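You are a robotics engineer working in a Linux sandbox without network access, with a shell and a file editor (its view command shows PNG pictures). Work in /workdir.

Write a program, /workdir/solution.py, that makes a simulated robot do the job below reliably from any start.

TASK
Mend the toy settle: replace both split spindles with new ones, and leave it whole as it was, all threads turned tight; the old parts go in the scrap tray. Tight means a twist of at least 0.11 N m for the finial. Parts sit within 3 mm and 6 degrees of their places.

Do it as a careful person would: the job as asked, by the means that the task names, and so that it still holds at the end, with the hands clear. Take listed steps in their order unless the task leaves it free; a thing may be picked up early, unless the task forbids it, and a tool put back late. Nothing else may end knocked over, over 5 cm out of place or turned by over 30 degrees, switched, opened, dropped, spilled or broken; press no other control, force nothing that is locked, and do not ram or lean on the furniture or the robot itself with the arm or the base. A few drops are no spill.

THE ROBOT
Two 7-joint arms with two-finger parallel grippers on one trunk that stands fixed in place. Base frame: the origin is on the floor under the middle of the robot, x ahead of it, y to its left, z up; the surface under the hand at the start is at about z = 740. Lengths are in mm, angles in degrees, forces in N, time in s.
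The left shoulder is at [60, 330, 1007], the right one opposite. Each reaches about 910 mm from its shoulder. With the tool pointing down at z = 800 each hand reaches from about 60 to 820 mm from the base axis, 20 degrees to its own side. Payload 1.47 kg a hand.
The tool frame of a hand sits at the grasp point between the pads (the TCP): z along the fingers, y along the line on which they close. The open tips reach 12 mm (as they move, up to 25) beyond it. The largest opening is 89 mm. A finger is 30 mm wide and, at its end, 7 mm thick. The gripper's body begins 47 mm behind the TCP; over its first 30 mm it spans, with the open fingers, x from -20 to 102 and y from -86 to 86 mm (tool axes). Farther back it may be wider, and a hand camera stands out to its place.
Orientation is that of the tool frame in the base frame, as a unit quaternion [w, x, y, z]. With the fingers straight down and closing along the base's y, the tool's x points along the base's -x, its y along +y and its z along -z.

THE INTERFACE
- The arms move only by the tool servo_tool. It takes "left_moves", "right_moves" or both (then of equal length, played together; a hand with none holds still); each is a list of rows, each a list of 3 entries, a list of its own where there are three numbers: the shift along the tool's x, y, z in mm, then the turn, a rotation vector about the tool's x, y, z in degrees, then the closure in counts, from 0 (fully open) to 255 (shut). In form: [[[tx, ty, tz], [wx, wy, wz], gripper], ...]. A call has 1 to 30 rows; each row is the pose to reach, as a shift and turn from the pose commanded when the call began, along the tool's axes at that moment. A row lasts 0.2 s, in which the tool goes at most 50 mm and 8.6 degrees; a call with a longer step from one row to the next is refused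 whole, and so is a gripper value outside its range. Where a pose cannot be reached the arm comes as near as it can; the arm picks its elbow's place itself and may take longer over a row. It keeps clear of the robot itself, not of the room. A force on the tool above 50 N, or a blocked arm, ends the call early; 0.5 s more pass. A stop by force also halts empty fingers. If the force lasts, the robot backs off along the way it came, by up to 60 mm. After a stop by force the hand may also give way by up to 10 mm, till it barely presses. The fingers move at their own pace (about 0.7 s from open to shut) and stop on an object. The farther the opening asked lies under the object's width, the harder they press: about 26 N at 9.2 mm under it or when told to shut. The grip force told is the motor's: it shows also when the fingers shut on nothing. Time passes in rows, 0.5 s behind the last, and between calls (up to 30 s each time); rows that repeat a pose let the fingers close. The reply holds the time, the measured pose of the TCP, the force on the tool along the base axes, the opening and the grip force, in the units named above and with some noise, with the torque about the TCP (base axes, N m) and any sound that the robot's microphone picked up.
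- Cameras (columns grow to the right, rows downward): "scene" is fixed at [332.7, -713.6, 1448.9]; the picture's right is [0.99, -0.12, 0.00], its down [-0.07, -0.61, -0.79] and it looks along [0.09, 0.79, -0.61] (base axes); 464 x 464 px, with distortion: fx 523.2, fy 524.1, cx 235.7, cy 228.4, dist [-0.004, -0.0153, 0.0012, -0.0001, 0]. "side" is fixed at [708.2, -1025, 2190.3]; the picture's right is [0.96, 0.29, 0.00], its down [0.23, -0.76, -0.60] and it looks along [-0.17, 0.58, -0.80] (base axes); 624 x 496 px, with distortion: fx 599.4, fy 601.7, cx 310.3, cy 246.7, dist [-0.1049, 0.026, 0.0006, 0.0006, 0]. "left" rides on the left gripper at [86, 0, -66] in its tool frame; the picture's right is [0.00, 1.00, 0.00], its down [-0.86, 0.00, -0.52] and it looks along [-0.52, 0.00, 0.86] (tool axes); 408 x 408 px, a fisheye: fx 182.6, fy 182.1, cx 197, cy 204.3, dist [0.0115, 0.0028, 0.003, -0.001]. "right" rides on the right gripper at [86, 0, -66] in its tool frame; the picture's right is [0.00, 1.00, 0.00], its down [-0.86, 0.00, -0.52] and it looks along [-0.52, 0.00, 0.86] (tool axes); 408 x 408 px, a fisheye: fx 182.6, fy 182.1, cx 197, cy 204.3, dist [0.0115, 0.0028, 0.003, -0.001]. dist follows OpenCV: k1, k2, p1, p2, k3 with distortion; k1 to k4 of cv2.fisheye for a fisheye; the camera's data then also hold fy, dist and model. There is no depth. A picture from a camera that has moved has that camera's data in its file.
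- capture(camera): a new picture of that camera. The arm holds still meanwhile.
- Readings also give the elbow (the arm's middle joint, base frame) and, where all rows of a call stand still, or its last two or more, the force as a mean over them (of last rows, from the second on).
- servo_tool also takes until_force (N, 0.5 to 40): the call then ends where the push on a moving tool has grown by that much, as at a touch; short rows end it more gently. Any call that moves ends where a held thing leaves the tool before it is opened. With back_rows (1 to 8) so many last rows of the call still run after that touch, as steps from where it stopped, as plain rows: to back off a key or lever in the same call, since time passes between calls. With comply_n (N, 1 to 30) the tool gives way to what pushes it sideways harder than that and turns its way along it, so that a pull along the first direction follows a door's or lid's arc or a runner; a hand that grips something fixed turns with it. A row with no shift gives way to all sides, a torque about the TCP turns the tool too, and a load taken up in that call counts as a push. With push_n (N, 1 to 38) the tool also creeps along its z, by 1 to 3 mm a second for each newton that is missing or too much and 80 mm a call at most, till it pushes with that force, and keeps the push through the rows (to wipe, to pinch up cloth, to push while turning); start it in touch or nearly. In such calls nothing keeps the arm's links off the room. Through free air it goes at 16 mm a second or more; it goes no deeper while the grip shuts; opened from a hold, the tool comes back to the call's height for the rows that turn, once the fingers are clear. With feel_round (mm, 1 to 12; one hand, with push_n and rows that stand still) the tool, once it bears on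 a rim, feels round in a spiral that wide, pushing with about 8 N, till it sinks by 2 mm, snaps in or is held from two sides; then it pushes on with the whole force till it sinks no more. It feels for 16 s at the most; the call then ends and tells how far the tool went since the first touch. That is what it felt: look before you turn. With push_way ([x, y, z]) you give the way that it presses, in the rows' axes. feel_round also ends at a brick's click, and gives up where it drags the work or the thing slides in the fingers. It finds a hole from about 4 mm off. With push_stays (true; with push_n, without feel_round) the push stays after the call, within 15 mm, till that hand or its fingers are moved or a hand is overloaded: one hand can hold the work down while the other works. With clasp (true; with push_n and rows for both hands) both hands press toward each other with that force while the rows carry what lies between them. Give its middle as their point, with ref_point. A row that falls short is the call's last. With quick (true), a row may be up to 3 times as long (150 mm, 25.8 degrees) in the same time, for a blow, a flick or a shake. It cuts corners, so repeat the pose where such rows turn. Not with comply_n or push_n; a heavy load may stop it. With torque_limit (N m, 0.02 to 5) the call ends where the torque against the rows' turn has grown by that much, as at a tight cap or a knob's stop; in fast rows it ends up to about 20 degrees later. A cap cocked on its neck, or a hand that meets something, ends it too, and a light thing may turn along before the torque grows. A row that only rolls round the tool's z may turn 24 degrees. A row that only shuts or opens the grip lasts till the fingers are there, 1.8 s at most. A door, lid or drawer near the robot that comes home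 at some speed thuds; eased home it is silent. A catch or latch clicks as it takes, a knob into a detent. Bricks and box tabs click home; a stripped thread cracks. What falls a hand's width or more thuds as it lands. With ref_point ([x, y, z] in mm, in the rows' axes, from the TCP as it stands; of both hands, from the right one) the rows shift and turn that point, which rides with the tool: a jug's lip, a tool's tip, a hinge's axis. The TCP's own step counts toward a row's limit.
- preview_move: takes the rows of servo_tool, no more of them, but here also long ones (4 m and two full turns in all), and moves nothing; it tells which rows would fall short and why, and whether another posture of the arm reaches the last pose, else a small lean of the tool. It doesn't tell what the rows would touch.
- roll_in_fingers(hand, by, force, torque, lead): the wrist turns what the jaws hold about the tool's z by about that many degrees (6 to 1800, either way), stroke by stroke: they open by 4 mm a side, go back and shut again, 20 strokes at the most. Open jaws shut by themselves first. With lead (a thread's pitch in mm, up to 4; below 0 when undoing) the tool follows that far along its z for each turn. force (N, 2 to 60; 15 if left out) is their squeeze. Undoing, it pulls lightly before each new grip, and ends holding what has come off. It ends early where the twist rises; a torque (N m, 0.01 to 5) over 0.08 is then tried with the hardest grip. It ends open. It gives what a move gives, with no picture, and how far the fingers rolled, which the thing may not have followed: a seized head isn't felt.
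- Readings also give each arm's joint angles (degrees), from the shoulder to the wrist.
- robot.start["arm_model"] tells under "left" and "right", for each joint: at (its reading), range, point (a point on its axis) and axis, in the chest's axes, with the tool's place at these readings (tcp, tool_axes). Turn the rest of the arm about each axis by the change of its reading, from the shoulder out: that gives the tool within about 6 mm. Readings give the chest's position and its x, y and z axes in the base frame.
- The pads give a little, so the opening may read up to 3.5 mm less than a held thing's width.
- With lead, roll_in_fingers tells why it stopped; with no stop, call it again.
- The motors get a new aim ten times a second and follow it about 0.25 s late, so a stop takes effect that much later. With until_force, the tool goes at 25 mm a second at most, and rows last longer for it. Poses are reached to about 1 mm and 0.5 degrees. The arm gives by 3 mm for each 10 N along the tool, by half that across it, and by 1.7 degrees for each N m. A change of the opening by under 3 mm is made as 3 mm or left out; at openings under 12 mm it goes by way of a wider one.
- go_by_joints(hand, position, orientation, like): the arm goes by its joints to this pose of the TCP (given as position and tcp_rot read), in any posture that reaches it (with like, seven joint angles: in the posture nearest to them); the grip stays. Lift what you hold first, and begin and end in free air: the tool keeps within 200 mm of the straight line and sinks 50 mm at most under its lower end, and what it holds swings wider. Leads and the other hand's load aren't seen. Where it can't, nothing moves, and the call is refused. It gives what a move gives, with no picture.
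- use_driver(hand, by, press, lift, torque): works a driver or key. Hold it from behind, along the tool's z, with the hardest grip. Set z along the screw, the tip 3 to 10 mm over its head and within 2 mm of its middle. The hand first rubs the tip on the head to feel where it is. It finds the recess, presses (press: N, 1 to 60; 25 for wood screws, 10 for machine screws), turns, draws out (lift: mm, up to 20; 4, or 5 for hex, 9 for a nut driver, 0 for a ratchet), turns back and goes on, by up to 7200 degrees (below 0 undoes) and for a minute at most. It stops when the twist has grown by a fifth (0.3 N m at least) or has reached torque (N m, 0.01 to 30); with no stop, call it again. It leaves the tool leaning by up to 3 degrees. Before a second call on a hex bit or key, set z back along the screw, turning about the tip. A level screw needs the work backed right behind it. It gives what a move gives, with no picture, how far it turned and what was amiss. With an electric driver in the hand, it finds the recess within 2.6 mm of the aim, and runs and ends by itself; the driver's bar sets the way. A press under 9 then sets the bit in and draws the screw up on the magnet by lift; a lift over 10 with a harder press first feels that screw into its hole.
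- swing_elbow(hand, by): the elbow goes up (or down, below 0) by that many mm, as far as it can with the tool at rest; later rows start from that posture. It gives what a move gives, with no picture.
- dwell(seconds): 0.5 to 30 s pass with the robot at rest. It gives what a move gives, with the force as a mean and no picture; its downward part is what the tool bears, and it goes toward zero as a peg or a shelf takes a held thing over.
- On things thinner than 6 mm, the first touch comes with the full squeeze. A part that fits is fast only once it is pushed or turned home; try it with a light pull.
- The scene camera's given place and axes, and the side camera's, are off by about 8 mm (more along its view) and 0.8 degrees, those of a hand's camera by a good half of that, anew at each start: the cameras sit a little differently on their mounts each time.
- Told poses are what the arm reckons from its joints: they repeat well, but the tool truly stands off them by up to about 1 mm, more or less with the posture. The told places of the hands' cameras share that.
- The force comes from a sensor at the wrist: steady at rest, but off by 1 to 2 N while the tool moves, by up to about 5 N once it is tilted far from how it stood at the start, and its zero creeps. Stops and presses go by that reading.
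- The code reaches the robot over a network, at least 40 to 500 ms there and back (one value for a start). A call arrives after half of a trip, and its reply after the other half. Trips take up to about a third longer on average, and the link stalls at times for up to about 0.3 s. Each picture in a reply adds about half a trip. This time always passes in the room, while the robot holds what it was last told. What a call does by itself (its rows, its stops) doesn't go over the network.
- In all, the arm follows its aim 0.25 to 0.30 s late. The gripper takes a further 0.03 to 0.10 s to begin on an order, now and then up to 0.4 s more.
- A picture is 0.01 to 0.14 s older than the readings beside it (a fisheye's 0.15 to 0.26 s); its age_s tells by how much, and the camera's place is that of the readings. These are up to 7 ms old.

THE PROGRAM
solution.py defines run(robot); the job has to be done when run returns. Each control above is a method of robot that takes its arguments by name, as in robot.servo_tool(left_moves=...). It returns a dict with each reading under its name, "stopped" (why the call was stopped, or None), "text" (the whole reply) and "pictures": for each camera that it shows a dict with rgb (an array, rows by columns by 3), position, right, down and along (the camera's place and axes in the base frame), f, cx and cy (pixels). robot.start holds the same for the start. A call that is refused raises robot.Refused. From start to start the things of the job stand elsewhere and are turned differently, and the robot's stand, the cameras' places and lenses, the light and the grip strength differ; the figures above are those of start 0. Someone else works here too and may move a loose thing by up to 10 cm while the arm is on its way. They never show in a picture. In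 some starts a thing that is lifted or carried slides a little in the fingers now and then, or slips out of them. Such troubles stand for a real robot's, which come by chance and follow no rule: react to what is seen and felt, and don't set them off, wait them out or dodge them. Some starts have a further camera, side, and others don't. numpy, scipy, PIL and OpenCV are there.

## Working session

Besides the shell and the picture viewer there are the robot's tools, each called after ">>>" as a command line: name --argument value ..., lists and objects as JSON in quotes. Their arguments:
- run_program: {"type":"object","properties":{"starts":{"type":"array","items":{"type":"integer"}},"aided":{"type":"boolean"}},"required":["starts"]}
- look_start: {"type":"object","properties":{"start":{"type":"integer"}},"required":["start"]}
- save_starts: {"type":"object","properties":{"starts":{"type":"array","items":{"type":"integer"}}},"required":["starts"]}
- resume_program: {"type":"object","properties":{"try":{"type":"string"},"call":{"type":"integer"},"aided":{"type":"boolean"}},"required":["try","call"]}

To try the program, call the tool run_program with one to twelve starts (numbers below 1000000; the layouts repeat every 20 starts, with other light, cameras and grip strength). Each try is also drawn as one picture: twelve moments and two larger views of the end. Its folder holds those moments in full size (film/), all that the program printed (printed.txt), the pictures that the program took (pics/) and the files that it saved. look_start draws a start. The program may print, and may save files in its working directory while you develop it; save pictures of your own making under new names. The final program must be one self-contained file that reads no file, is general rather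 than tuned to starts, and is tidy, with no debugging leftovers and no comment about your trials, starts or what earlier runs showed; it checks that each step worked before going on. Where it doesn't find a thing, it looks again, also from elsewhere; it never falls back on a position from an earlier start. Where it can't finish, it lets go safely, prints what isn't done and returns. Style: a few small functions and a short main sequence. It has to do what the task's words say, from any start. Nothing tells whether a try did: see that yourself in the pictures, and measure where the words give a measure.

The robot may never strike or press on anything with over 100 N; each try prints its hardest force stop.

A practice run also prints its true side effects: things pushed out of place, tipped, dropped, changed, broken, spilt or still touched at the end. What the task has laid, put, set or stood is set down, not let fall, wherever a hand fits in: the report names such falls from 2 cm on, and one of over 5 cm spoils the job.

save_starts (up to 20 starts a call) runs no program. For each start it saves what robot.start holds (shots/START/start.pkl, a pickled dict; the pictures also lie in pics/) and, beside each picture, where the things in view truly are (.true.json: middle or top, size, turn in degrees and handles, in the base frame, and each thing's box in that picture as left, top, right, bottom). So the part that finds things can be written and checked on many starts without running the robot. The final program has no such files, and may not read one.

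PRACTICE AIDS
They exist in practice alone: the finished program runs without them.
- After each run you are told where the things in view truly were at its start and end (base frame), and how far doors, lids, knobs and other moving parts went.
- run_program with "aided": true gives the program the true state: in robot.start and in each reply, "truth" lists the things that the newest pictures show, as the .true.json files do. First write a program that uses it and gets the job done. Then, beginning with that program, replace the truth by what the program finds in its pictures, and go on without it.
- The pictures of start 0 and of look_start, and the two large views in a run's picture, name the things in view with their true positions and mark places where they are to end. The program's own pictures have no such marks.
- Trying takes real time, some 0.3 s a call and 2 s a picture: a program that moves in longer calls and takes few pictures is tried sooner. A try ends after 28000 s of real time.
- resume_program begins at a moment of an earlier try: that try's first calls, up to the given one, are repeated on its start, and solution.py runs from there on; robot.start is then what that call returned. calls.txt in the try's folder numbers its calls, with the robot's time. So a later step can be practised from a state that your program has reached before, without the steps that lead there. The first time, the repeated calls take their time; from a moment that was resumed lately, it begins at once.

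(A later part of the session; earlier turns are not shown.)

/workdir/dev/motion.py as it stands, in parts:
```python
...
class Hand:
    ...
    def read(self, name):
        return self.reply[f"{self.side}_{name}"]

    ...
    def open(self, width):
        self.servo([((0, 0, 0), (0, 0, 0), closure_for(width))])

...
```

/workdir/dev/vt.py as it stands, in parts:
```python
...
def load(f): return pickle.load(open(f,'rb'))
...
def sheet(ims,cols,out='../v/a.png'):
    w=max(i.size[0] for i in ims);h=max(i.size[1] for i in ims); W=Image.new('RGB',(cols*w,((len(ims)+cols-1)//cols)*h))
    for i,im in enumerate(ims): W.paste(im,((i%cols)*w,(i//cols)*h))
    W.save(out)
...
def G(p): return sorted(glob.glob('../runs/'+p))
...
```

```bash
cd /workdir; cat dev/e6.py; echo ------; cat dev/e7.py; echo -----; cat dev/e8.py; echo ----; cat dev/vt.py
```

```text
def at(c,B,x,y,z): return np.r_[(c+B@[x,y,0])[:2],z]
def stroke(h,angle,before=(),**o):
    n=int(np.ceil(abs(angle)/23.5))
    return h.servo(list(before)+[((0,0,0),(0,0,angle*i/n)) for i in range(1,n+1)],**o)
def full_stroke(h,angle,width=38,**o):
    n=int(np.ceil(abs(angle)/23.5)); Z=(0,0,0); c=closure_for(width)
    rows=[(Z,Z,SHUT)]+[(Z,(0,0,angle*i/n),SHUT) for i in range(1,n+1)]+[(Z,(0,0,angle),SHUT),(Z,(0,0,angle),c)]+[(Z,(0,0,angle*i/n),c) for i in range(n-1,-1,-1)]
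    return h.servo(rows,**o)
def still(h): h.servo([((0,0,0),(0,0,0))]*3); return vec(*h.read('ft_force')),vec(*h.read('ft_torque'))
def nearest(rep,name,p): return min((vec(*t['centre']) for t in tr(rep,name)),key=lambda q:np.linalg.norm(q-p))
def take_finial(r,L,c,B,y):
    p=at(c,B,0,y,1005); b=L.bearing(p)
    L.go(p,attitude(b+30)); rep=snap(r,'left','fin_hover'); p=nearest(rep,'finial',p)
    L.open(40); L.go([p[0],p[1],966],step=15,within=1); snap(r,'left','fin_at')
    for k in range(6): full_stroke(L,-300)
    for k in range(4):
        L.shut(); f0,_=still(L); stroke(L,-300); f1,_=still(L)
        L.shift([0,0,2]); f2,_=still(L); L.shift([0,0,2]); f3,_=still(L); print('stroke',k+7,f0,f1,f2,f3,L.read('position'))
        if f3[2]>f0[2]-1.2: break
        L.shift([0,0,-4]); L.open(38); stroke(L,300)
    L.shift([0,0,25]); rep=snap(r,'left','fin_off'); ptruth(rep,'finial','toy settle seat')
    c,yaw,B=settle_true(rep); q=at(c,B,-71,95*np.sign(y),1000)
    L.go(q,attitude(max(yaw,L.bearing(q)+20))); L.go([q[0],q[1],870]); snap(r,'left','fin_low'); L.touch([0,0,-14]); show(L,'set finial'); L.open(45); L.go([q[0],q[1],1000])
def run(robot):
    r=Guard(robot,480,1600); L,R=hands(r)
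    c,yaw,B=settle_true(robot.start)
    rest={'left':at(c,B,20,260,1060),'right':at(c,B,-36,-300,1060)}
    L.command('swing_elbow',by=30)
    L.go(at(c,B,20,260,1100),attitude(30)); snap(r,'left','block')
    p=at(c,B,-20,-20,1020); b=R.bearing(p)
    for k in range(4): R.go(p,attitude(b-45-90*k)); snap(r,'right','cal')
    R.go(rest['right'],attitude(-180)); snap(r,'right','tray')
    p=at(c,B,-20,20,1020); b=L.bearing(p)
    for k in range(4): L.go(p,attitude(b+45+90*k)); rep=snap(r,'left','cal')
    for y in (-108,108):
        c,yaw,B=settle_true(rep); take_finial(r,L,c,B,y)
    L.go(at(c,B,0,0,1010),attitude(yaw+90)); c,yaw,B=settle_true(snap(r,'left','rail_hover'))
    L.go(c+[0,0,942],attitude(yaw+90),step=20,within=.6); L.shut(); snap(r,'left','rail_grip')
    L.shift([0,0,12],step=4); L.go(c+[0,0,1002],step=12); park=at(c,B,-170,0,1002)
    L.go(park); L.go([park[0],park[1],783]); L.touch([0,0,-20]); L.open(45); L.go(park-[0,0,100]); ptruth(snap(r,'left','railparked'),*ALL)
    L.go(park); L.go(rest['left'])
    R.open(26)
    for n,y in enumerate((-72,36)):
        R.go(at(c,B,-46,y,1010),attitude(-180,0)); c,yaw,B=settle_true(snap(r,'right','old_hover'))
        A=attitude(yaw-180,-62); s=at(c,B,0,y,872)
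        R.go(s-A[:,2]*60+[0,0,15],A); snap(r,'right','old_near')
        R.go(s-A[:,2]*12,A,step=15,within=1); R.shut(); R.shift([0,0,20],step=5); R.go(R.aim[0]+[-30,0,80]); R.go(R.aim[0]+[0,0,50]); snap(r,'right','old_held')
        t=tr(robot.start,'scrap tray')[0]; tc=vec(*t['centre'][:2],0)
        R.go(tc+[-40,0,1020],attitude(-180+t['yaw']+90,10)); t=tr(snap(r,'right','tray_hover'),'scrap tray')[0]
        q=vec(*t['centre'][:2],0)+turn([0,0,t['yaw']+90])@[0,-16+32*n,0]
        R.go(q+[0,0,787],attitude(-180+t['yaw']+90,10)); R.touch([0,0,-20]); R.open(26); R.go(q+[-30,0,1010]); ptruth(snap(r,'right','tray_after'),'split spindle')
    R.go(rest['right'],attitude(-180))
    second_half(r,L,R,c,yaw,B,park)
def second_half(r,L,R,c,yaw,B,park):
    L.open(36)
    for n,y in enumerate((-72,36)):
        L.go(at(c,B,40,230,1000),attitude(60)); rep=snap(r,'left','block_far')
        s=min((vec(*t['centre']) for t in tr(rep,'cream spindle') if t['centre'][2]<820),key=lambda q:q[1])
        L.go([s[0],s[1],900]); snap(r,'left','block_hover'); L.go([s[0],s[1],840],step=15,within=.7); L.shut(); show(L,'new grip'); snap(r,'left','new_grip')
        L.shift([0,0,20],step=5); L.go([s[0],s[1],1055]); 
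        L.go(at(c,B,-40,y,1055)); rep=snap(r,'left','new_high'); c,yaw,B=settle_true(rep)
        L.go(at(c,B,0,y,1030)); L.go(at(c,B,0,y,923),within=.6); ptruth(snap(r,'left','new_over'),'cream spindle')
        print('touch',L.touch([0,0,-26],force=3)); show(L,'inserted'); ptruth(snap(r,'left','new_in'),'cream spindle','toy settle seat')
        if L.pose()[0][2]>905:
            L.servo([((0,0,0),(0,0,0))]*3,push_n=8,feel_round=5); show(L,'felt'); print(L.reply['text'][-400:])
        L.open(28); L.go(at(c,B,0,y,1000),step=20); rep=snap(r,'left','new_after'); ptruth(rep,'cream spindle','toy settle seat'); L.open(36)
    L.go(park,attitude(yaw+90)); L.open(45); L.go(park-[0,0,130]); t=tr(snap(r,'left','rail_parked'),'crest rail')[0]
    L.go(t['centre'][:2]+[774],attitude(t['yaw']+180),step=25,within=.7); L.shut(); L.go(L.aim[0]+[0,0,230]); snap(r,'left','rail_held')
    L.go(c+[0,0,1004]); c,yaw,B=settle_true(snap(r,'left','rail_high'))
    L.go(c+[0,0,982],attitude(yaw+90),within=.5); ptruth(snap(r,'left','rail_over'),*ALL)
    for k in range(4):
        L.touch([0,0,938-L.aim[0][2]],force=4); show(L,'rail down'); ptruth(snap(r,'left','rail_down'),*ALL)
        if L.pose()[0][2]<943: break
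        L.servo([((1.2*np.cos(a)*min(1,a),1.2*np.sin(a)*min(1,a),0),(0,0,0)) for a in np.linspace(0,4*np.pi,16)]+[((0,0,0),(0,0,0))],push_n=5); show(L,'wiggled')
    L.open(45); L.go(c+[0,0,1010]); rep=snap(r,'left','rail_after'); ptruth(rep,*ALL)
    if tr(rep,'crest rail')[0]['centre'][2]>930: return
    for y in (-108,108):
        c,yaw,B=settle_true(rep); q=at(c,B,-71,95*np.sign(y),1005)
        L.go(q,attitude(max(yaw,L.bearing(q)+20))); L.go([q[0],q[1],900]); q=nearest(snap(r,'left','finp_hover'),'finial',q-[0,0,160])
        L.go([q[0],q[1],860],step=15,within=.6); L.shut(); L.shift([0,0,20]); snap(r,'left','finp_held'); L.go([q[0],q[1],1000])
        p=at(c,B,0,y,1000); L.go(p,attitude(L.bearing(p)+330)); c,yaw,B=settle_true(snap(r,'left','finp_high'))
        L.go(at(c,B,0,y,979),within=.5); ptruth(snap(r,'left','finp_over'),'finial','toy settle seat')
        L.touch([0,0,-12],force=3,step=1); show(L,'finial on'); ptruth(snap(r,'left','finp_on'),'finial','toy settle seat')
        stroke(L,300,torque_limit=0.08); show(L,'first'); print(still(L)); L.shift([0,0,2]); print(still(L)); L.shift([0,0,-2.5]); ptruth(snap(r,'left','finp_1'),'finial','toy settle seat')
        L.open(38); stroke(L,-300)
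        for k in range(5):
            L.shift([0,0,-0.8]); st=full_stroke(L,300,torque_limit=0.08); show(L,'stroke')
            if st: break
        ptruth(snap(r,'left','finp_6'),'finial','toy settle seat')
        if y<0:
            L.shut(); 
            for k in range(2):
                for j in range(2):
                    st=L.servo([((0,0,0),(0,0,5*i)) for i in range(1,31)],torque_limit=0.04); show(L,'slow'); print(L.yaw(),still(L))
                    if st: break
                if st: break
                L.open(38); stroke(L,-300); L.shut()
            for j in range(8):
                f,t=still(L); print('tight',L.yaw(),f,t)
                if abs(t[2])>0.16: break
                stroke(L,3)
            L.open(45)
        else:
            L.command('roll_in_fingers',by=720,force=15,torque=0.15,lead=1); show(L,'rolled'); print(L.reply['text'][-500:])
        L.open(45); L.go([L.aim[0][0],L.aim[0][1],1020]); rep=snap(r,'left','finp_done'); ptruth(rep,*ALL)
    L.go(at(c,B,20,260,1060),attitude(90))
------

def at(c,B,x,y,z): return np.r_[(c+B@[x,y,0])[:2],z]
def stroke(h,angle,before=(),**o):
    n=int(np.ceil(abs(angle)/23.5))
    return h.servo(list(before)+[((0,0,0),(0,0,angle*i/n)) for i in range(1,n+1)],**o)
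def full_stroke(h,angle,width=38,**o):
    n=int(np.ceil(abs(angle)/23.5)); Z=(0,0,0); c=closure_for(width)
    rows=[(Z,Z,SHUT)]+[(Z,(0,0,angle*i/n),SHUT) for i in range(1,n+1)]+[(Z,(0,0,angle),SHUT),(Z,(0,0,angle),c)]+[(Z,(0,0,angle*i/n),c) for i in range(n-1,-1,-1)]
    return h.servo(rows,**o)
def still(h): h.servo([((0,0,0),(0,0,0))]*3); return vec(*h.read('ft_force')),vec(*h.read('ft_torque'))
def nearest(rep,name,p): return min((vec(*t['centre']) for t in tr(rep,name)),key=lambda q:np.linalg.norm(q-p))
def take_finial(r,L,c,B,y):
    p=at(c,B,0,y,1005); b=L.bearing(p)
    L.go(p,attitude(b+30)); rep=snap(r,'left','fin_hover'); p=nearest(rep,'finial',p)
    L.open(40); L.go([p[0],p[1],966],step=15,within=1); snap(r,'left','fin_at')
    for k in range(6): full_stroke(L,-300)
    for k in range(4):
        L.shut(); f0,_=still(L); stroke(L,-300); f1,_=still(L)
        L.shift([0,0,2]); f2,_=still(L); L.shift([0,0,2]); f3,_=still(L); print('stroke',k+7,f0,f1,f2,f3,L.read('position'))
        if f3[2]>f0[2]-1.2: break
        L.shift([0,0,-4]); L.open(38); stroke(L,300)
    L.shift([0,0,25]); rep=snap(r,'left','fin_off'); ptruth(rep,'finial','toy settle seat')
    c,yaw,B=settle_true(rep); q=at(c,B,-71,95*np.sign(y),1000)
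    L.go(q,attitude(max(yaw,L.bearing(q)+20))); L.go([q[0],q[1],870]); snap(r,'left','fin_low'); L.touch([0,0,-14]); show(L,'set finial'); L.open(45); L.go([q[0],q[1],1000])
def run(robot):
    r=Guard(robot,380,1300); L,R=hands(r)
    c,yaw,B=vec(446.3,41,0),0.0,np.eye(3); park=vec(276.5,40.5,1002)
    rest={'left':at(c,B,20,260,1060),'right':at(c,B,-36,-300,1060)}
    for n,y in enumerate((-72,36)):
        if n:
            R.go(at(c,B,-46,y,1010),attitude(-180,0)); c,yaw,B=settle_true(snap(r,'right','old_hover'))
            A=attitude(yaw-180,-62); s=at(c,B,0,y,872)
            R.go(s-A[:,2]*60+[0,0,15],A); snap(r,'right','old_near')
            R.go(s-A[:,2]*12,A,step=15,within=1); R.shut(); R.shift([0,0,20],step=5); R.go(R.aim[0]+[-30,0,80]); R.go(R.aim[0]+[0,0,50]); snap(r,'right','old_held')
        tc=vec(517,-249,0)
        R.go(tc+[-40,0,1020],attitude(-191,10)); t=tr(snap(r,'right','tray_hover'),'scrap tray')[0]
        q=vec(*t['centre'][:2],0)+turn([0,0,t['yaw']+90])@[0,-16+32*n,0]
        R.go(q+[0,0,787],attitude(-180+t['yaw']+90,10)); R.touch([0,0,-20]); R.open(26); R.go(q+[-30,0,1010]); ptruth(snap(r,'right','tray_after'),'split spindle')
    R.go(rest['right'],attitude(-180))
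    second_half(r,L,R,c,yaw,B,park)
def second_half(r,L,R,c,yaw,B,park):
    L.open(36)
    for n,y in enumerate((-72,36)):
        L.go(at(c,B,40,230,1000),attitude(60)); rep=snap(r,'left','block_far')
        s=min((vec(*t['centre']) for t in tr(rep,'cream spindle') if t['centre'][2]<820),key=lambda q:q[1])
        L.go([s[0],s[1],900]); snap(r,'left','block_hover'); L.go([s[0],s[1],840],step=15,within=.7); L.shut(); show(L,'new grip'); snap(r,'left','new_grip')
        L.shift([0,0,20],step=5); L.go([s[0],s[1],1055]); 
        L.go(at(c,B,-40,y,1055)); rep=snap(r,'left','new_high'); c,yaw,B=settle_true(rep)
        L.go(at(c,B,0,y,1030)); L.go(at(c,B,0,y,923),within=.6); ptruth(snap(r,'left','new_over'),'cream spindle')
        print('touch',L.touch([0,0,-26],force=3)); show(L,'inserted'); ptruth(snap(r,'left','new_in'),'cream spindle','toy settle seat')
        if L.pose()[0][2]>905:
            L.servo([((0,0,0),(0,0,0))]*3,push_n=8,feel_round=5); show(L,'felt'); print(L.reply['text'][-400:])
        L.open(28); L.go(at(c,B,0,y,1000),step=20); rep=snap(r,'left','new_after'); ptruth(rep,'cream spindle','toy settle seat'); L.open(36)
    L.go(park,attitude(yaw+90)); L.open(45); L.go(park-[0,0,130]); t=tr(snap(r,'left','rail_parked'),'crest rail')[0]
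    L.go(t['centre'][:2]+[774],attitude(t['yaw']+180),step=25,within=.7); L.shut(); L.go(L.aim[0]+[0,0,230]); snap(r,'left','rail_held')
    L.go(c+[0,0,1004]); c,yaw,B=settle_true(snap(r,'left','rail_high'))
    L.go(c+[0,0,982],attitude(yaw+90),within=.5); ptruth(snap(r,'left','rail_over'),*ALL)
    for k in range(4):
        L.touch([0,0,938-L.aim[0][2]],force=4); show(L,'rail down'); ptruth(snap(r,'left','rail_down'),*ALL)
        if L.pose()[0][2]<943: break
        L.servo([((1.2*np.cos(a)*min(1,a),1.2*np.sin(a)*min(1,a),0),(0,0,0)) for a in np.linspace(0,4*np.pi,16)]+[((0,0,0),(0,0,0))],push_n=5); show(L,'wiggled')
    L.open(45); L.go(c+[0,0,1010]); rep=snap(r,'left','rail_after'); ptruth(rep,*ALL)
    if tr(rep,'crest rail')[0]['centre'][2]>930: return
    for y in (-108,108):
        c,yaw,B=settle_true(rep); q=at(c,B,-71,95*np.sign(y),1005)
        L.go(q,attitude(max(yaw,L.bearing(q)+20))); L.go([q[0],q[1],900]); q=nearest(snap(r,'left','finp_hover'),'finial',q-[0,0,160])
        L.go([q[0],q[1],860],step=15,within=.6); L.shut(); L.shift([0,0,20]); snap(r,'left','finp_held'); L.go([q[0],q[1],1000])
        p=at(c,B,0,y,1000); L.go(p,attitude(L.bearing(p)+330)); c,yaw,B=settle_true(snap(r,'left','finp_high'))
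        L.go(at(c,B,0,y,979),within=.5); ptruth(snap(r,'left','finp_over'),'finial','toy settle seat')
        L.touch([0,0,-12],force=3,step=1); show(L,'finial on'); ptruth(snap(r,'left','finp_on'),'finial','toy settle seat')
        stroke(L,300,torque_limit=0.08); show(L,'first'); print(still(L)); L.shift([0,0,2]); print(still(L)); L.shift([0,0,-2.5]); ptruth(snap(r,'left','finp_1'),'finial','toy settle seat')
        L.open(38); stroke(L,-300)
        for k in range(5):
            L.shift([0,0,-0.8]); st=full_stroke(L,300,torque_limit=0.08); show(L,'stroke')
            if st: break
        ptruth(snap(r,'left','finp_6'),'finial','toy settle seat')
        if y<0:
            L.shut(); 
            for k in range(2):
                for j in range(2):
                    st=L.servo([((0,0,0),(0,0,5*i)) for i in range(1,31)],torque_limit=0.04); show(L,'slow'); print(L.yaw(),still(L))
                    if st: break
                if st: break
                L.open(38); stroke(L,-300); L.shut()
            for j in range(8):
                f,t=still(L); print('tight',L.yaw(),f,t)
                if abs(t[2])>0.16: break
                stroke(L,3)
            L.open(45)
        else:
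            L.command('roll_in_fingers',by=720,force=15,torque=0.15,lead=1); show(L,'rolled'); print(L.reply['text'][-500:])
        L.open(45); L.go([L.aim[0][0],L.aim[0][1],1020]); rep=snap(r,'left','finp_done'); ptruth(rep,*ALL)
    L.go(at(c,B,20,260,1060),attitude(90))
-----
def run(robot):
    r=Guard(robot,100,300); L,R=hands(r); np.set_printoptions(precision=2,suppress=True)
    print(inverse(L.tool_from_camera)[0],robot.start['pictures']['left']['right'],robot.start['pictures']['left']['position'])
    def probe(n=3):
        for k in range(n):
            before=L.pose(); p=r.capture(camera='left')['pictures']['left']; L.reply=r.dwell(seconds=0.5)
            print('  ',before[0],compose(inverse(before),told_frame(p))[0],compose(inverse(L.pose()),told_frame(p))[0],L.pose()[0]-L.aim[0])
    probe(2)
    for p,y in (([440,200,1100],30),([446,100,1050],30),([446,100,1050],120),([446,0,1020],60)):
        L.go(p,attitude(y)); print(p,y); probe()
    for k in range(5):
        L.servo([((0,0,2*i),(0,0,0)) for i in range(1,3)]); a=L.pose()[0]; L.reply=r.dwell(seconds=0.5); b=L.pose()[0]; L.reply=r.dwell(seconds=1); print(a,b,L.pose()[0])
----
import pickle,glob,json,time
from PIL import Image, ImageDraw
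exec(open('motion.py').read()+open('vision.py').read())
np.set_printoptions(precision=2,suppress=True,linewidth=200)
def load(f): return pickle.load(open(f,'rb'))
class FH:
    def __init__(s,side,start=1):
        s.side=side; s.mount=np.zeros(6); s.reply=load(f'../shots/{start}/start.pkl'); s.tool_from_camera=compose(inverse(told_frame(s.reply['pictures'][side])),s.pose())
    read=Hand.read; pose=Hand.pose
def view(f,hands):
    d=load(f); h=hands[d.get('cam','left')]; h.reply=d['read']; v=View(h,d['pic']); v.truth=d['truth']; v.name=f; return v
def overlay(v,items,S=3,crop=None,reach=2):
    im=Image.fromarray(v.picture['rgb']).resize((408*S,408*S),Image.BICUBIC); d=ImageDraw.Draw(im)
    eye=v.frame()[0]
    for shape,(p,A) in items:
        for part in shape:
            pts,n=part.outline(A.T@(eye-p)-part.at)
            if not len(pts): continue
            room=p+(pts+part.at)@A.T; off,found,seen=v.edges(part.paint,room,n@A.T,reach)
            u,w=v.pixels(room)
            for a,b,o,f in zip(u,w,off,found):
                if abs(a)<1000 and abs(b)<1000:
                    c=(255,0,255) if not f else (0,0,255) if abs(o)<0.35 else (255,0,0) if o>0 else (0,255,255)
                    x,y=(a+.5)*S-.5,(b+.5)*S-.5; d.rectangle([x-.6,y-.6,x+.6,y+.6],fill=c)
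    if crop: im=im.crop([c*S for c in crop])
    ImageDraw.Draw(im).text((3,3),getattr(v,'name','')[-34:],fill=(255,255,0))
    return im
def sheet(ims,cols,out='../v/a.png'):
    w=max(i.size[0] for i in ims);h=max(i.size[1] for i in ims); W=Image.new('RGB',(cols*w,((len(ims)+cols-1)//cols)*h))
    for i,im in enumerate(ims): W.paste(im,((i%cols)*w,(i//cols)*h))
    W.save(out)
def pp(pose): return np.r_[pose[0],turn_of(pose[1])]
FLAT=(30,30,0,0,0,10)
def true_settle(T):
    s=[t for t in T if t['name']=='toy settle seat']
    if not s: return None
    P=np.array([t['centre'][:2] for t in T if ('spindle' in t['name'] and 'block' not in t['name'] and abs(t['centre'][2]-867)<1.5 and t['tilt']==0)])
    s=s[0]; yaw=s['yaw']+90; B=turn([0,0,yaw]); c=np.array(s['centre'][:2]+[740.])
    if len(P):
        k=np.round((P-c[:2])@B[:2,1]/36)*36
        c[:2]=np.mean(np.vstack([P-k[:,None]*B[:2,1]-36*B[:2,0],c[:2]]),0)
    return c,B
def calib(files,H,shape=None,verbose=True):
    V=[view(f,H) for f in files]; pose=true_settle(V[0].truth)
    for i in range(2): pose,sh=fit(shape or SETTLE,pose,V,FLAT,calibrate=True)
    if verbose: print(pp(pose),round(sh,2),V[0].hand.mount)
    return V,pose
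def G(p): return sorted(glob.glob('../runs/'+p))
def zoom(v,items,centre,half=30,S=8,**k):
    u,w=v.pixels(np.array([centre],float)); u,w=int(u[0]),int(w[0])
    return overlay(v,items,S=S,crop=(u-half,w-half,u+half,w+half),**k)
def things(v,name): return [t for t in v.truth if t['name']==name]
I3=np.eye(3)
def cal8():
    H={'left':FH('left'),'right':FH('right')}
    for fs in (G('008*/snap_00[1-4]_cal*'),G('008*/snap_00[6-9]_cal*')): calib(fs,H,verbose=False)
    return H
```

```bash
cd /workdir; cat runs/010_start2/printed.txt | head -70; ls runs/009_start1; head -c 3500 runs/009_start1/log.txt
```

```text
[ 85.7   0.1 -66.2] [-0.  1. -0.] [ 257.1  189.2 1273.6]
   [ 342.8  189.1 1207.4] [ 85.6   0.1 -66.2] [ 85.6   0.  -66.2] [0.  0.1 0. ]
   [ 342.8  189.2 1207.4] [ 85.7   0.  -66.2] [ 85.7   0.  -66.2] [0.  0.1 0. ]
[440, 200, 1100] 30
   [ 440.1  200.1 1100. ] [ 85.45  -0.33 -66.04] [ 85.1   -0.38 -66.4 ] [-0.15 -0.05 -0.2 ]
   [ 439.9  200.  1099.8] [ 85.66   0.06 -66.4 ] [ 85.75   0.11 -66.4 ] [-0.05 -0.05 -0.2 ]
   [ 440.   200.  1099.8] [ 85.75   0.11 -66.4 ] [ 85.75   0.11 -66.4 ] [-0.05 -0.05 -0.2 ]
[446, 100, 1050] 30
   [ 446.1  100.8 1051. ] [ 85.82  -0.26 -65.8 ] [ 85.72  -0.25 -65.8 ] [0.05 0.2  0.5 ]
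   [ 446.1  100.6 1051. ] [ 85.91  -0.37 -65.8 ] [ 85.91  -0.37 -65.8 ] [0.05 0.2  0.5 ]
   [ 446.1  100.6 1051. ] [ 85.86  -0.29 -65.8 ] [ 85.86  -0.29 -65.8 ] [0.05 0.2  0.5 ]
[446, 100, 1050] 120
   [ 445.9  100.  1049.6] [ 86.64  -0.58 -66.35] [ 86.64  -0.58 -66.35] [-0.05  0.   -0.2 ]
   [ 445.9  100.  1049.6] [ 86.64  -0.58 -66.35] [ 86.64  -0.58 -66.35] [-0.05  0.   -0.2 ]
   [ 445.9  100.  1049.6] [ 86.64  -0.58 -66.35] [ 86.64  -0.58 -66.35] [-0.05  0.   -0.2 ]
[446, 0, 1020] 60
   [ 446.6    0.1 1020.9] [ 86.3   -0.52 -65.79] [ 86.13  -0.84 -66.1 ] [ 0.   -0.05  0.05]
   [ 446.3    0.  1020.5] [ 86.06  -0.57 -66.1 ] [ 86.06  -0.57 -66.1 ] [ 0.   -0.05  0.05]
   [ 446.3    0.  1020.5] [ 86.06  -0.57 -66.1 ] [ 86.06  -0.57 -66.1 ] [ 0.   -0.05  0.05]
[ 446.4   -0.1 1016.1] [ 446.4   -0.1 1016.4] [ 446.4   -0.1 1016.4]
[ 446.5   -0.  1012.6] [ 446.6   -0.  1012.8] [ 446.6   -0.  1012.8]
[ 446.6   -0.2 1008.1] [ 446.6   -0.2 1008.2] [ 446.6   -0.2 1008.2]
[ 446.7   -0.4 1004.1] [ 446.7   -0.4 1004.3] [ 446.7   -0.4 1004.2]
[446.7  -0.1 999.5] [446.8  -0.1 999.9] [446.8  -0.1 999.8]
calls.txt
film
film.png
log.txt
pics
printed.txt
snap_000_tray_hover.pkl
snap_001_tray_after.pkl
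snap_002_old_hover.pkl
snap_003_old_near.pkl
snap_004_old_held.pkl
snap_005_tray_hover.pkl
snap_006_tray_after.pkl
snap_007_block_far.pkl
snap_008_block_hover.pkl
snap_009_new_grip.pkl
snap_010_new_high.pkl
snap_011_new_over.pkl
snap_012_new_in.pkl
snap_013_new_after.pkl
snap_014_block_far.pkl
snap_015_block_hover.pkl
snap_016_new_grip.pkl
snap_017_new_high.pkl
snap_018_new_over.pkl
snap_019_new_in.pkl
snap_020_new_after.pkl
snap_021_rail_parked.pkl
snap_022_rail_held.pkl
snap_023_rail_high.pkl
snap_024_rail_over.pkl
snap_025_rail_down.pkl
snap_026_rail_after.pkl
snap_027_finp_hover.pkl
snap_028_finp_held.pkl
snap_029_finp_high.pkl
snap_030_finp_over.pkl
snap_031_finp_on.pkl
snap_032_finp_1.pkl
snap_033_finp_6.pkl
snap_034_finp_done.pkl
snap_035_finp_hover.pkl
snap_036_finp_held.pkl
snap_037_finp_high.pkl
snap_038_finp_over.pkl
snap_039_finp_on.pkl
snap_040_finp_1.pkl
snap_041_finp_6.pkl
snap_042_finp_done.pkl
solution.py
1 servo  t=243.4 rt=3 r [476.5, -247.4, 1020.4] q[-0.009, 0.992, -0.097, -0.083] F[0.5, 0.3, -0.6] T[-0.06, 0.08, 0.02] w14.8/28.3 el[100.0, -339.0, 1301.9] J[59.4, -4.3, -48.5, 109.9, 0.5, 81.8, 22.3] 
      T cream  [446, 41, 867] -90 0; cream  [446, 5, 867] -90 0; cream  [447, 113, 867] -90 0; cream  [511, 286, 805] -84 0; cream  [516, 236, 805] -84 0; crest  [277, 40, 760] -90 0; finial [376, -54, 844] -136 0; finial [376, 136, 844] -154 0; scrap  [517, -249, 755] -101 0; spindl [513, 261, 753] -84 0; split  [446, 77, 867] -90 0; split  [470, -246, 1009] -108 72; toy se [410, 41, 841] -90 0
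2 capture right snap_000_tray_hover
3 servo  t=245.7 rt=6 r [514.7, -264.6, 786.3] q[-0.011, 0.992, -0.096, -0.083] F[0.5, 0.5, 0.5] T[-0.08, 0.05, 0.02] w14.8/27.6 el[200.0, -229.2, 1250.0] J[47.7, 27.2, -42.8, 120.5, 27.6, 51.8, -1.8] 
      T split  [508, -263, 775] -108 72
4 servo {'until_force': 3.0} t=248.0 rt=9 r [514.4, -264.7, 775.8] q[-0.011, 0.992, -0.096, -0.084] F[0.5, 0.2, 1.4] T[-0.02, 0.16, 0.03] w14.8/28.3 el[205.0, -227.2, 1245.0] J[46.8, 28.6, -41.6, 120.5, 28.8, 50.8, -2.7] stopped in row 9 (right hand): the force on the tool changed by as much as was asked; the commanded pose now lies on the row's line, as far along as the tool got
      T split  [508, -263, 764] -108 72
5 servo  t=249.0 rt=10 r [514.4, -264.7, 775.7] q[-0.011, 0.992, -0.096, -0.084] F[0.8, 0.3, 0.5] T[-0.04, 0.11, 0.03] w26.1/0.2 el[205.0, -227.2, 1245.0] J[46.8, 28.6, -41.6, 120.5, 28.7, 50.8, -2.7] 
      T split  [510, -262, 753] -100 90
6 servo  t=250.9 rt=12 r [485.1, -264.0, 1010.2] q[-0.011, 0.992, -0.096, -0.083] F[0.5, 0.5, -0.1] T[-0.08, 0.07, 0.02] w26.1/0.0 el[104.9, -333.0, 1300.9] J[55.7, -2.4, -47.8, 110.2, 1.7, 80.3, 18.7] 
      T spindl [513, 261, 753] -84 0
7 capture right snap_001_tray_after
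8 servo  t=253.5 rt=18 r [400.1, 77.7, 1009.2] q[0.004, 1.0, 0.003, -0.003] F[1.5, 0.1, 0.0] T[-0.03, 0.18, 0.0] w26.1/0.0 el[108.7, -231.1, 1283.1] J[77.6, 12.5, -30.7, 96.3, 6.5, 73.5, 45.3] 
9 capture right snap_002_old_hover
10 servo  t=256.1 rt=22 r [393.4, 77.1, 915.5] q[-0.001, 0.857, -0.001, 0.516] F[0.6, 1.4, 0.2] T[-0.09, 0.03, -0.18] w26.1/0.0 el[77.8, -232.0, 1286.9] J[92.9, 9.9, -25.7, 130.8, -84.0, 51.6, 133.0] 
11 capture right snap_003_old_near
12 servo  t=257.9 rt=24 r [434.9, 77.2, 877.7] q[-0.001, 0.856, -0.001, 0.516] F[-0.2, 0.2, -0.3] T[-0.02, -0.03, -0.03] w26.1/0.0 el[85.0, -191.0, 1269.1] J[90.6, 19.1, -30.0, 126.8, -88.7, 43.9, 138.2] 
13 servo  t=259.1 rt=26 r [434.6, 76.9, 877.4] q[-0.001, 0.858, -0.001, 0.514] F[0.3, 0.3, -0.4] T[-0.06, -0.05, -0.11] w14.8/27.8 el[84.9, -192.0, 1268.9] J[90.4, 19.0, -29.9, 126.8, -88.5, 43.7, 137.9] 
      T finial [376, -53, 844] -136 0; finial [376, 136, 844] -153 0; split  [446, 77, 869] -90 0
14 servo  t=260.6 rt=28 r [434.4, 76.9, 897.2] q[-0.001, 0.858, -0.001, 0.514] F[0.3, 0.2, -0.5] T[-0.01, -0.01, -0.05] w14.8/27.9 el[85.0, -206.0, 1276.1] J[90.5, 15.9, -29.8, 127.2, -87.3, 44.7, 134.7] 
      T split  [446, 77, 888] -90 0
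15 servo  t=261.7 rt=30 r [405.3, 76.6, 977.1] q[-0.001, 0.858, -0.001, 0.514] F[0.2, 0.5, -0.3] T[-0.03, -0.01, -0.07] w14.8/27.5 el[80.0, -269.0, 1297.9] J[93.1, 2.6, -26.7, 129.0, -80.6, 54.0, 122.6] 
      T split  [417, 77, 968] -90 0
16 servo  t=262.7 rt=31 r [405.4, 77.0, 1027.0] q[-0.001, 0.858, -0.001, 0.514] F[0.5, 0.2, -0.3] T[0.0, 0.03, -0.05] w14.8/27.4 el[81.0, -295.0, 1302.0] J[92.8, -2.6, -25.2, 126.8, -77.2, 57.5, 114.9] 
      T split  [417, 7
```

View /workdir/start0/pics/000_scene.png

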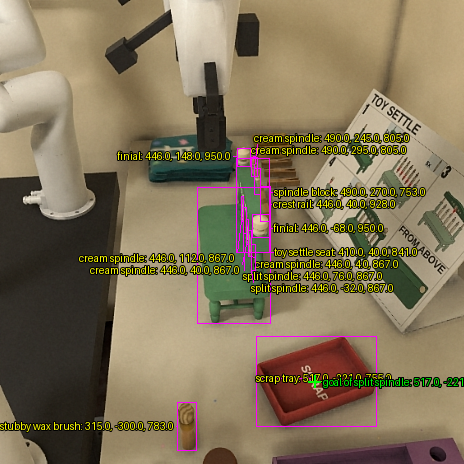

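```bash
cd /workdir/dev; cat > t9.py <<'E'
exec(open('vt.py').read())
fs=G('009*/snap_0*.pkl')
ims=[]
for f in fs[:36]:
    d=load(f); im=Image.fromarray(d['pic']['rgb']).resize((306,306)); ImageDraw.Draw(im).text((3,3),f.split('/')[-1],fill=(255,255,0)); ims.append(im)
sheet(ims,6)
E
python3 t9.py; nproc; free -g
```

```text
2
               total        used        free      shared  buff/cache   available
Mem:               3           0           3           0           0           3
Swap:              0           0           0
```

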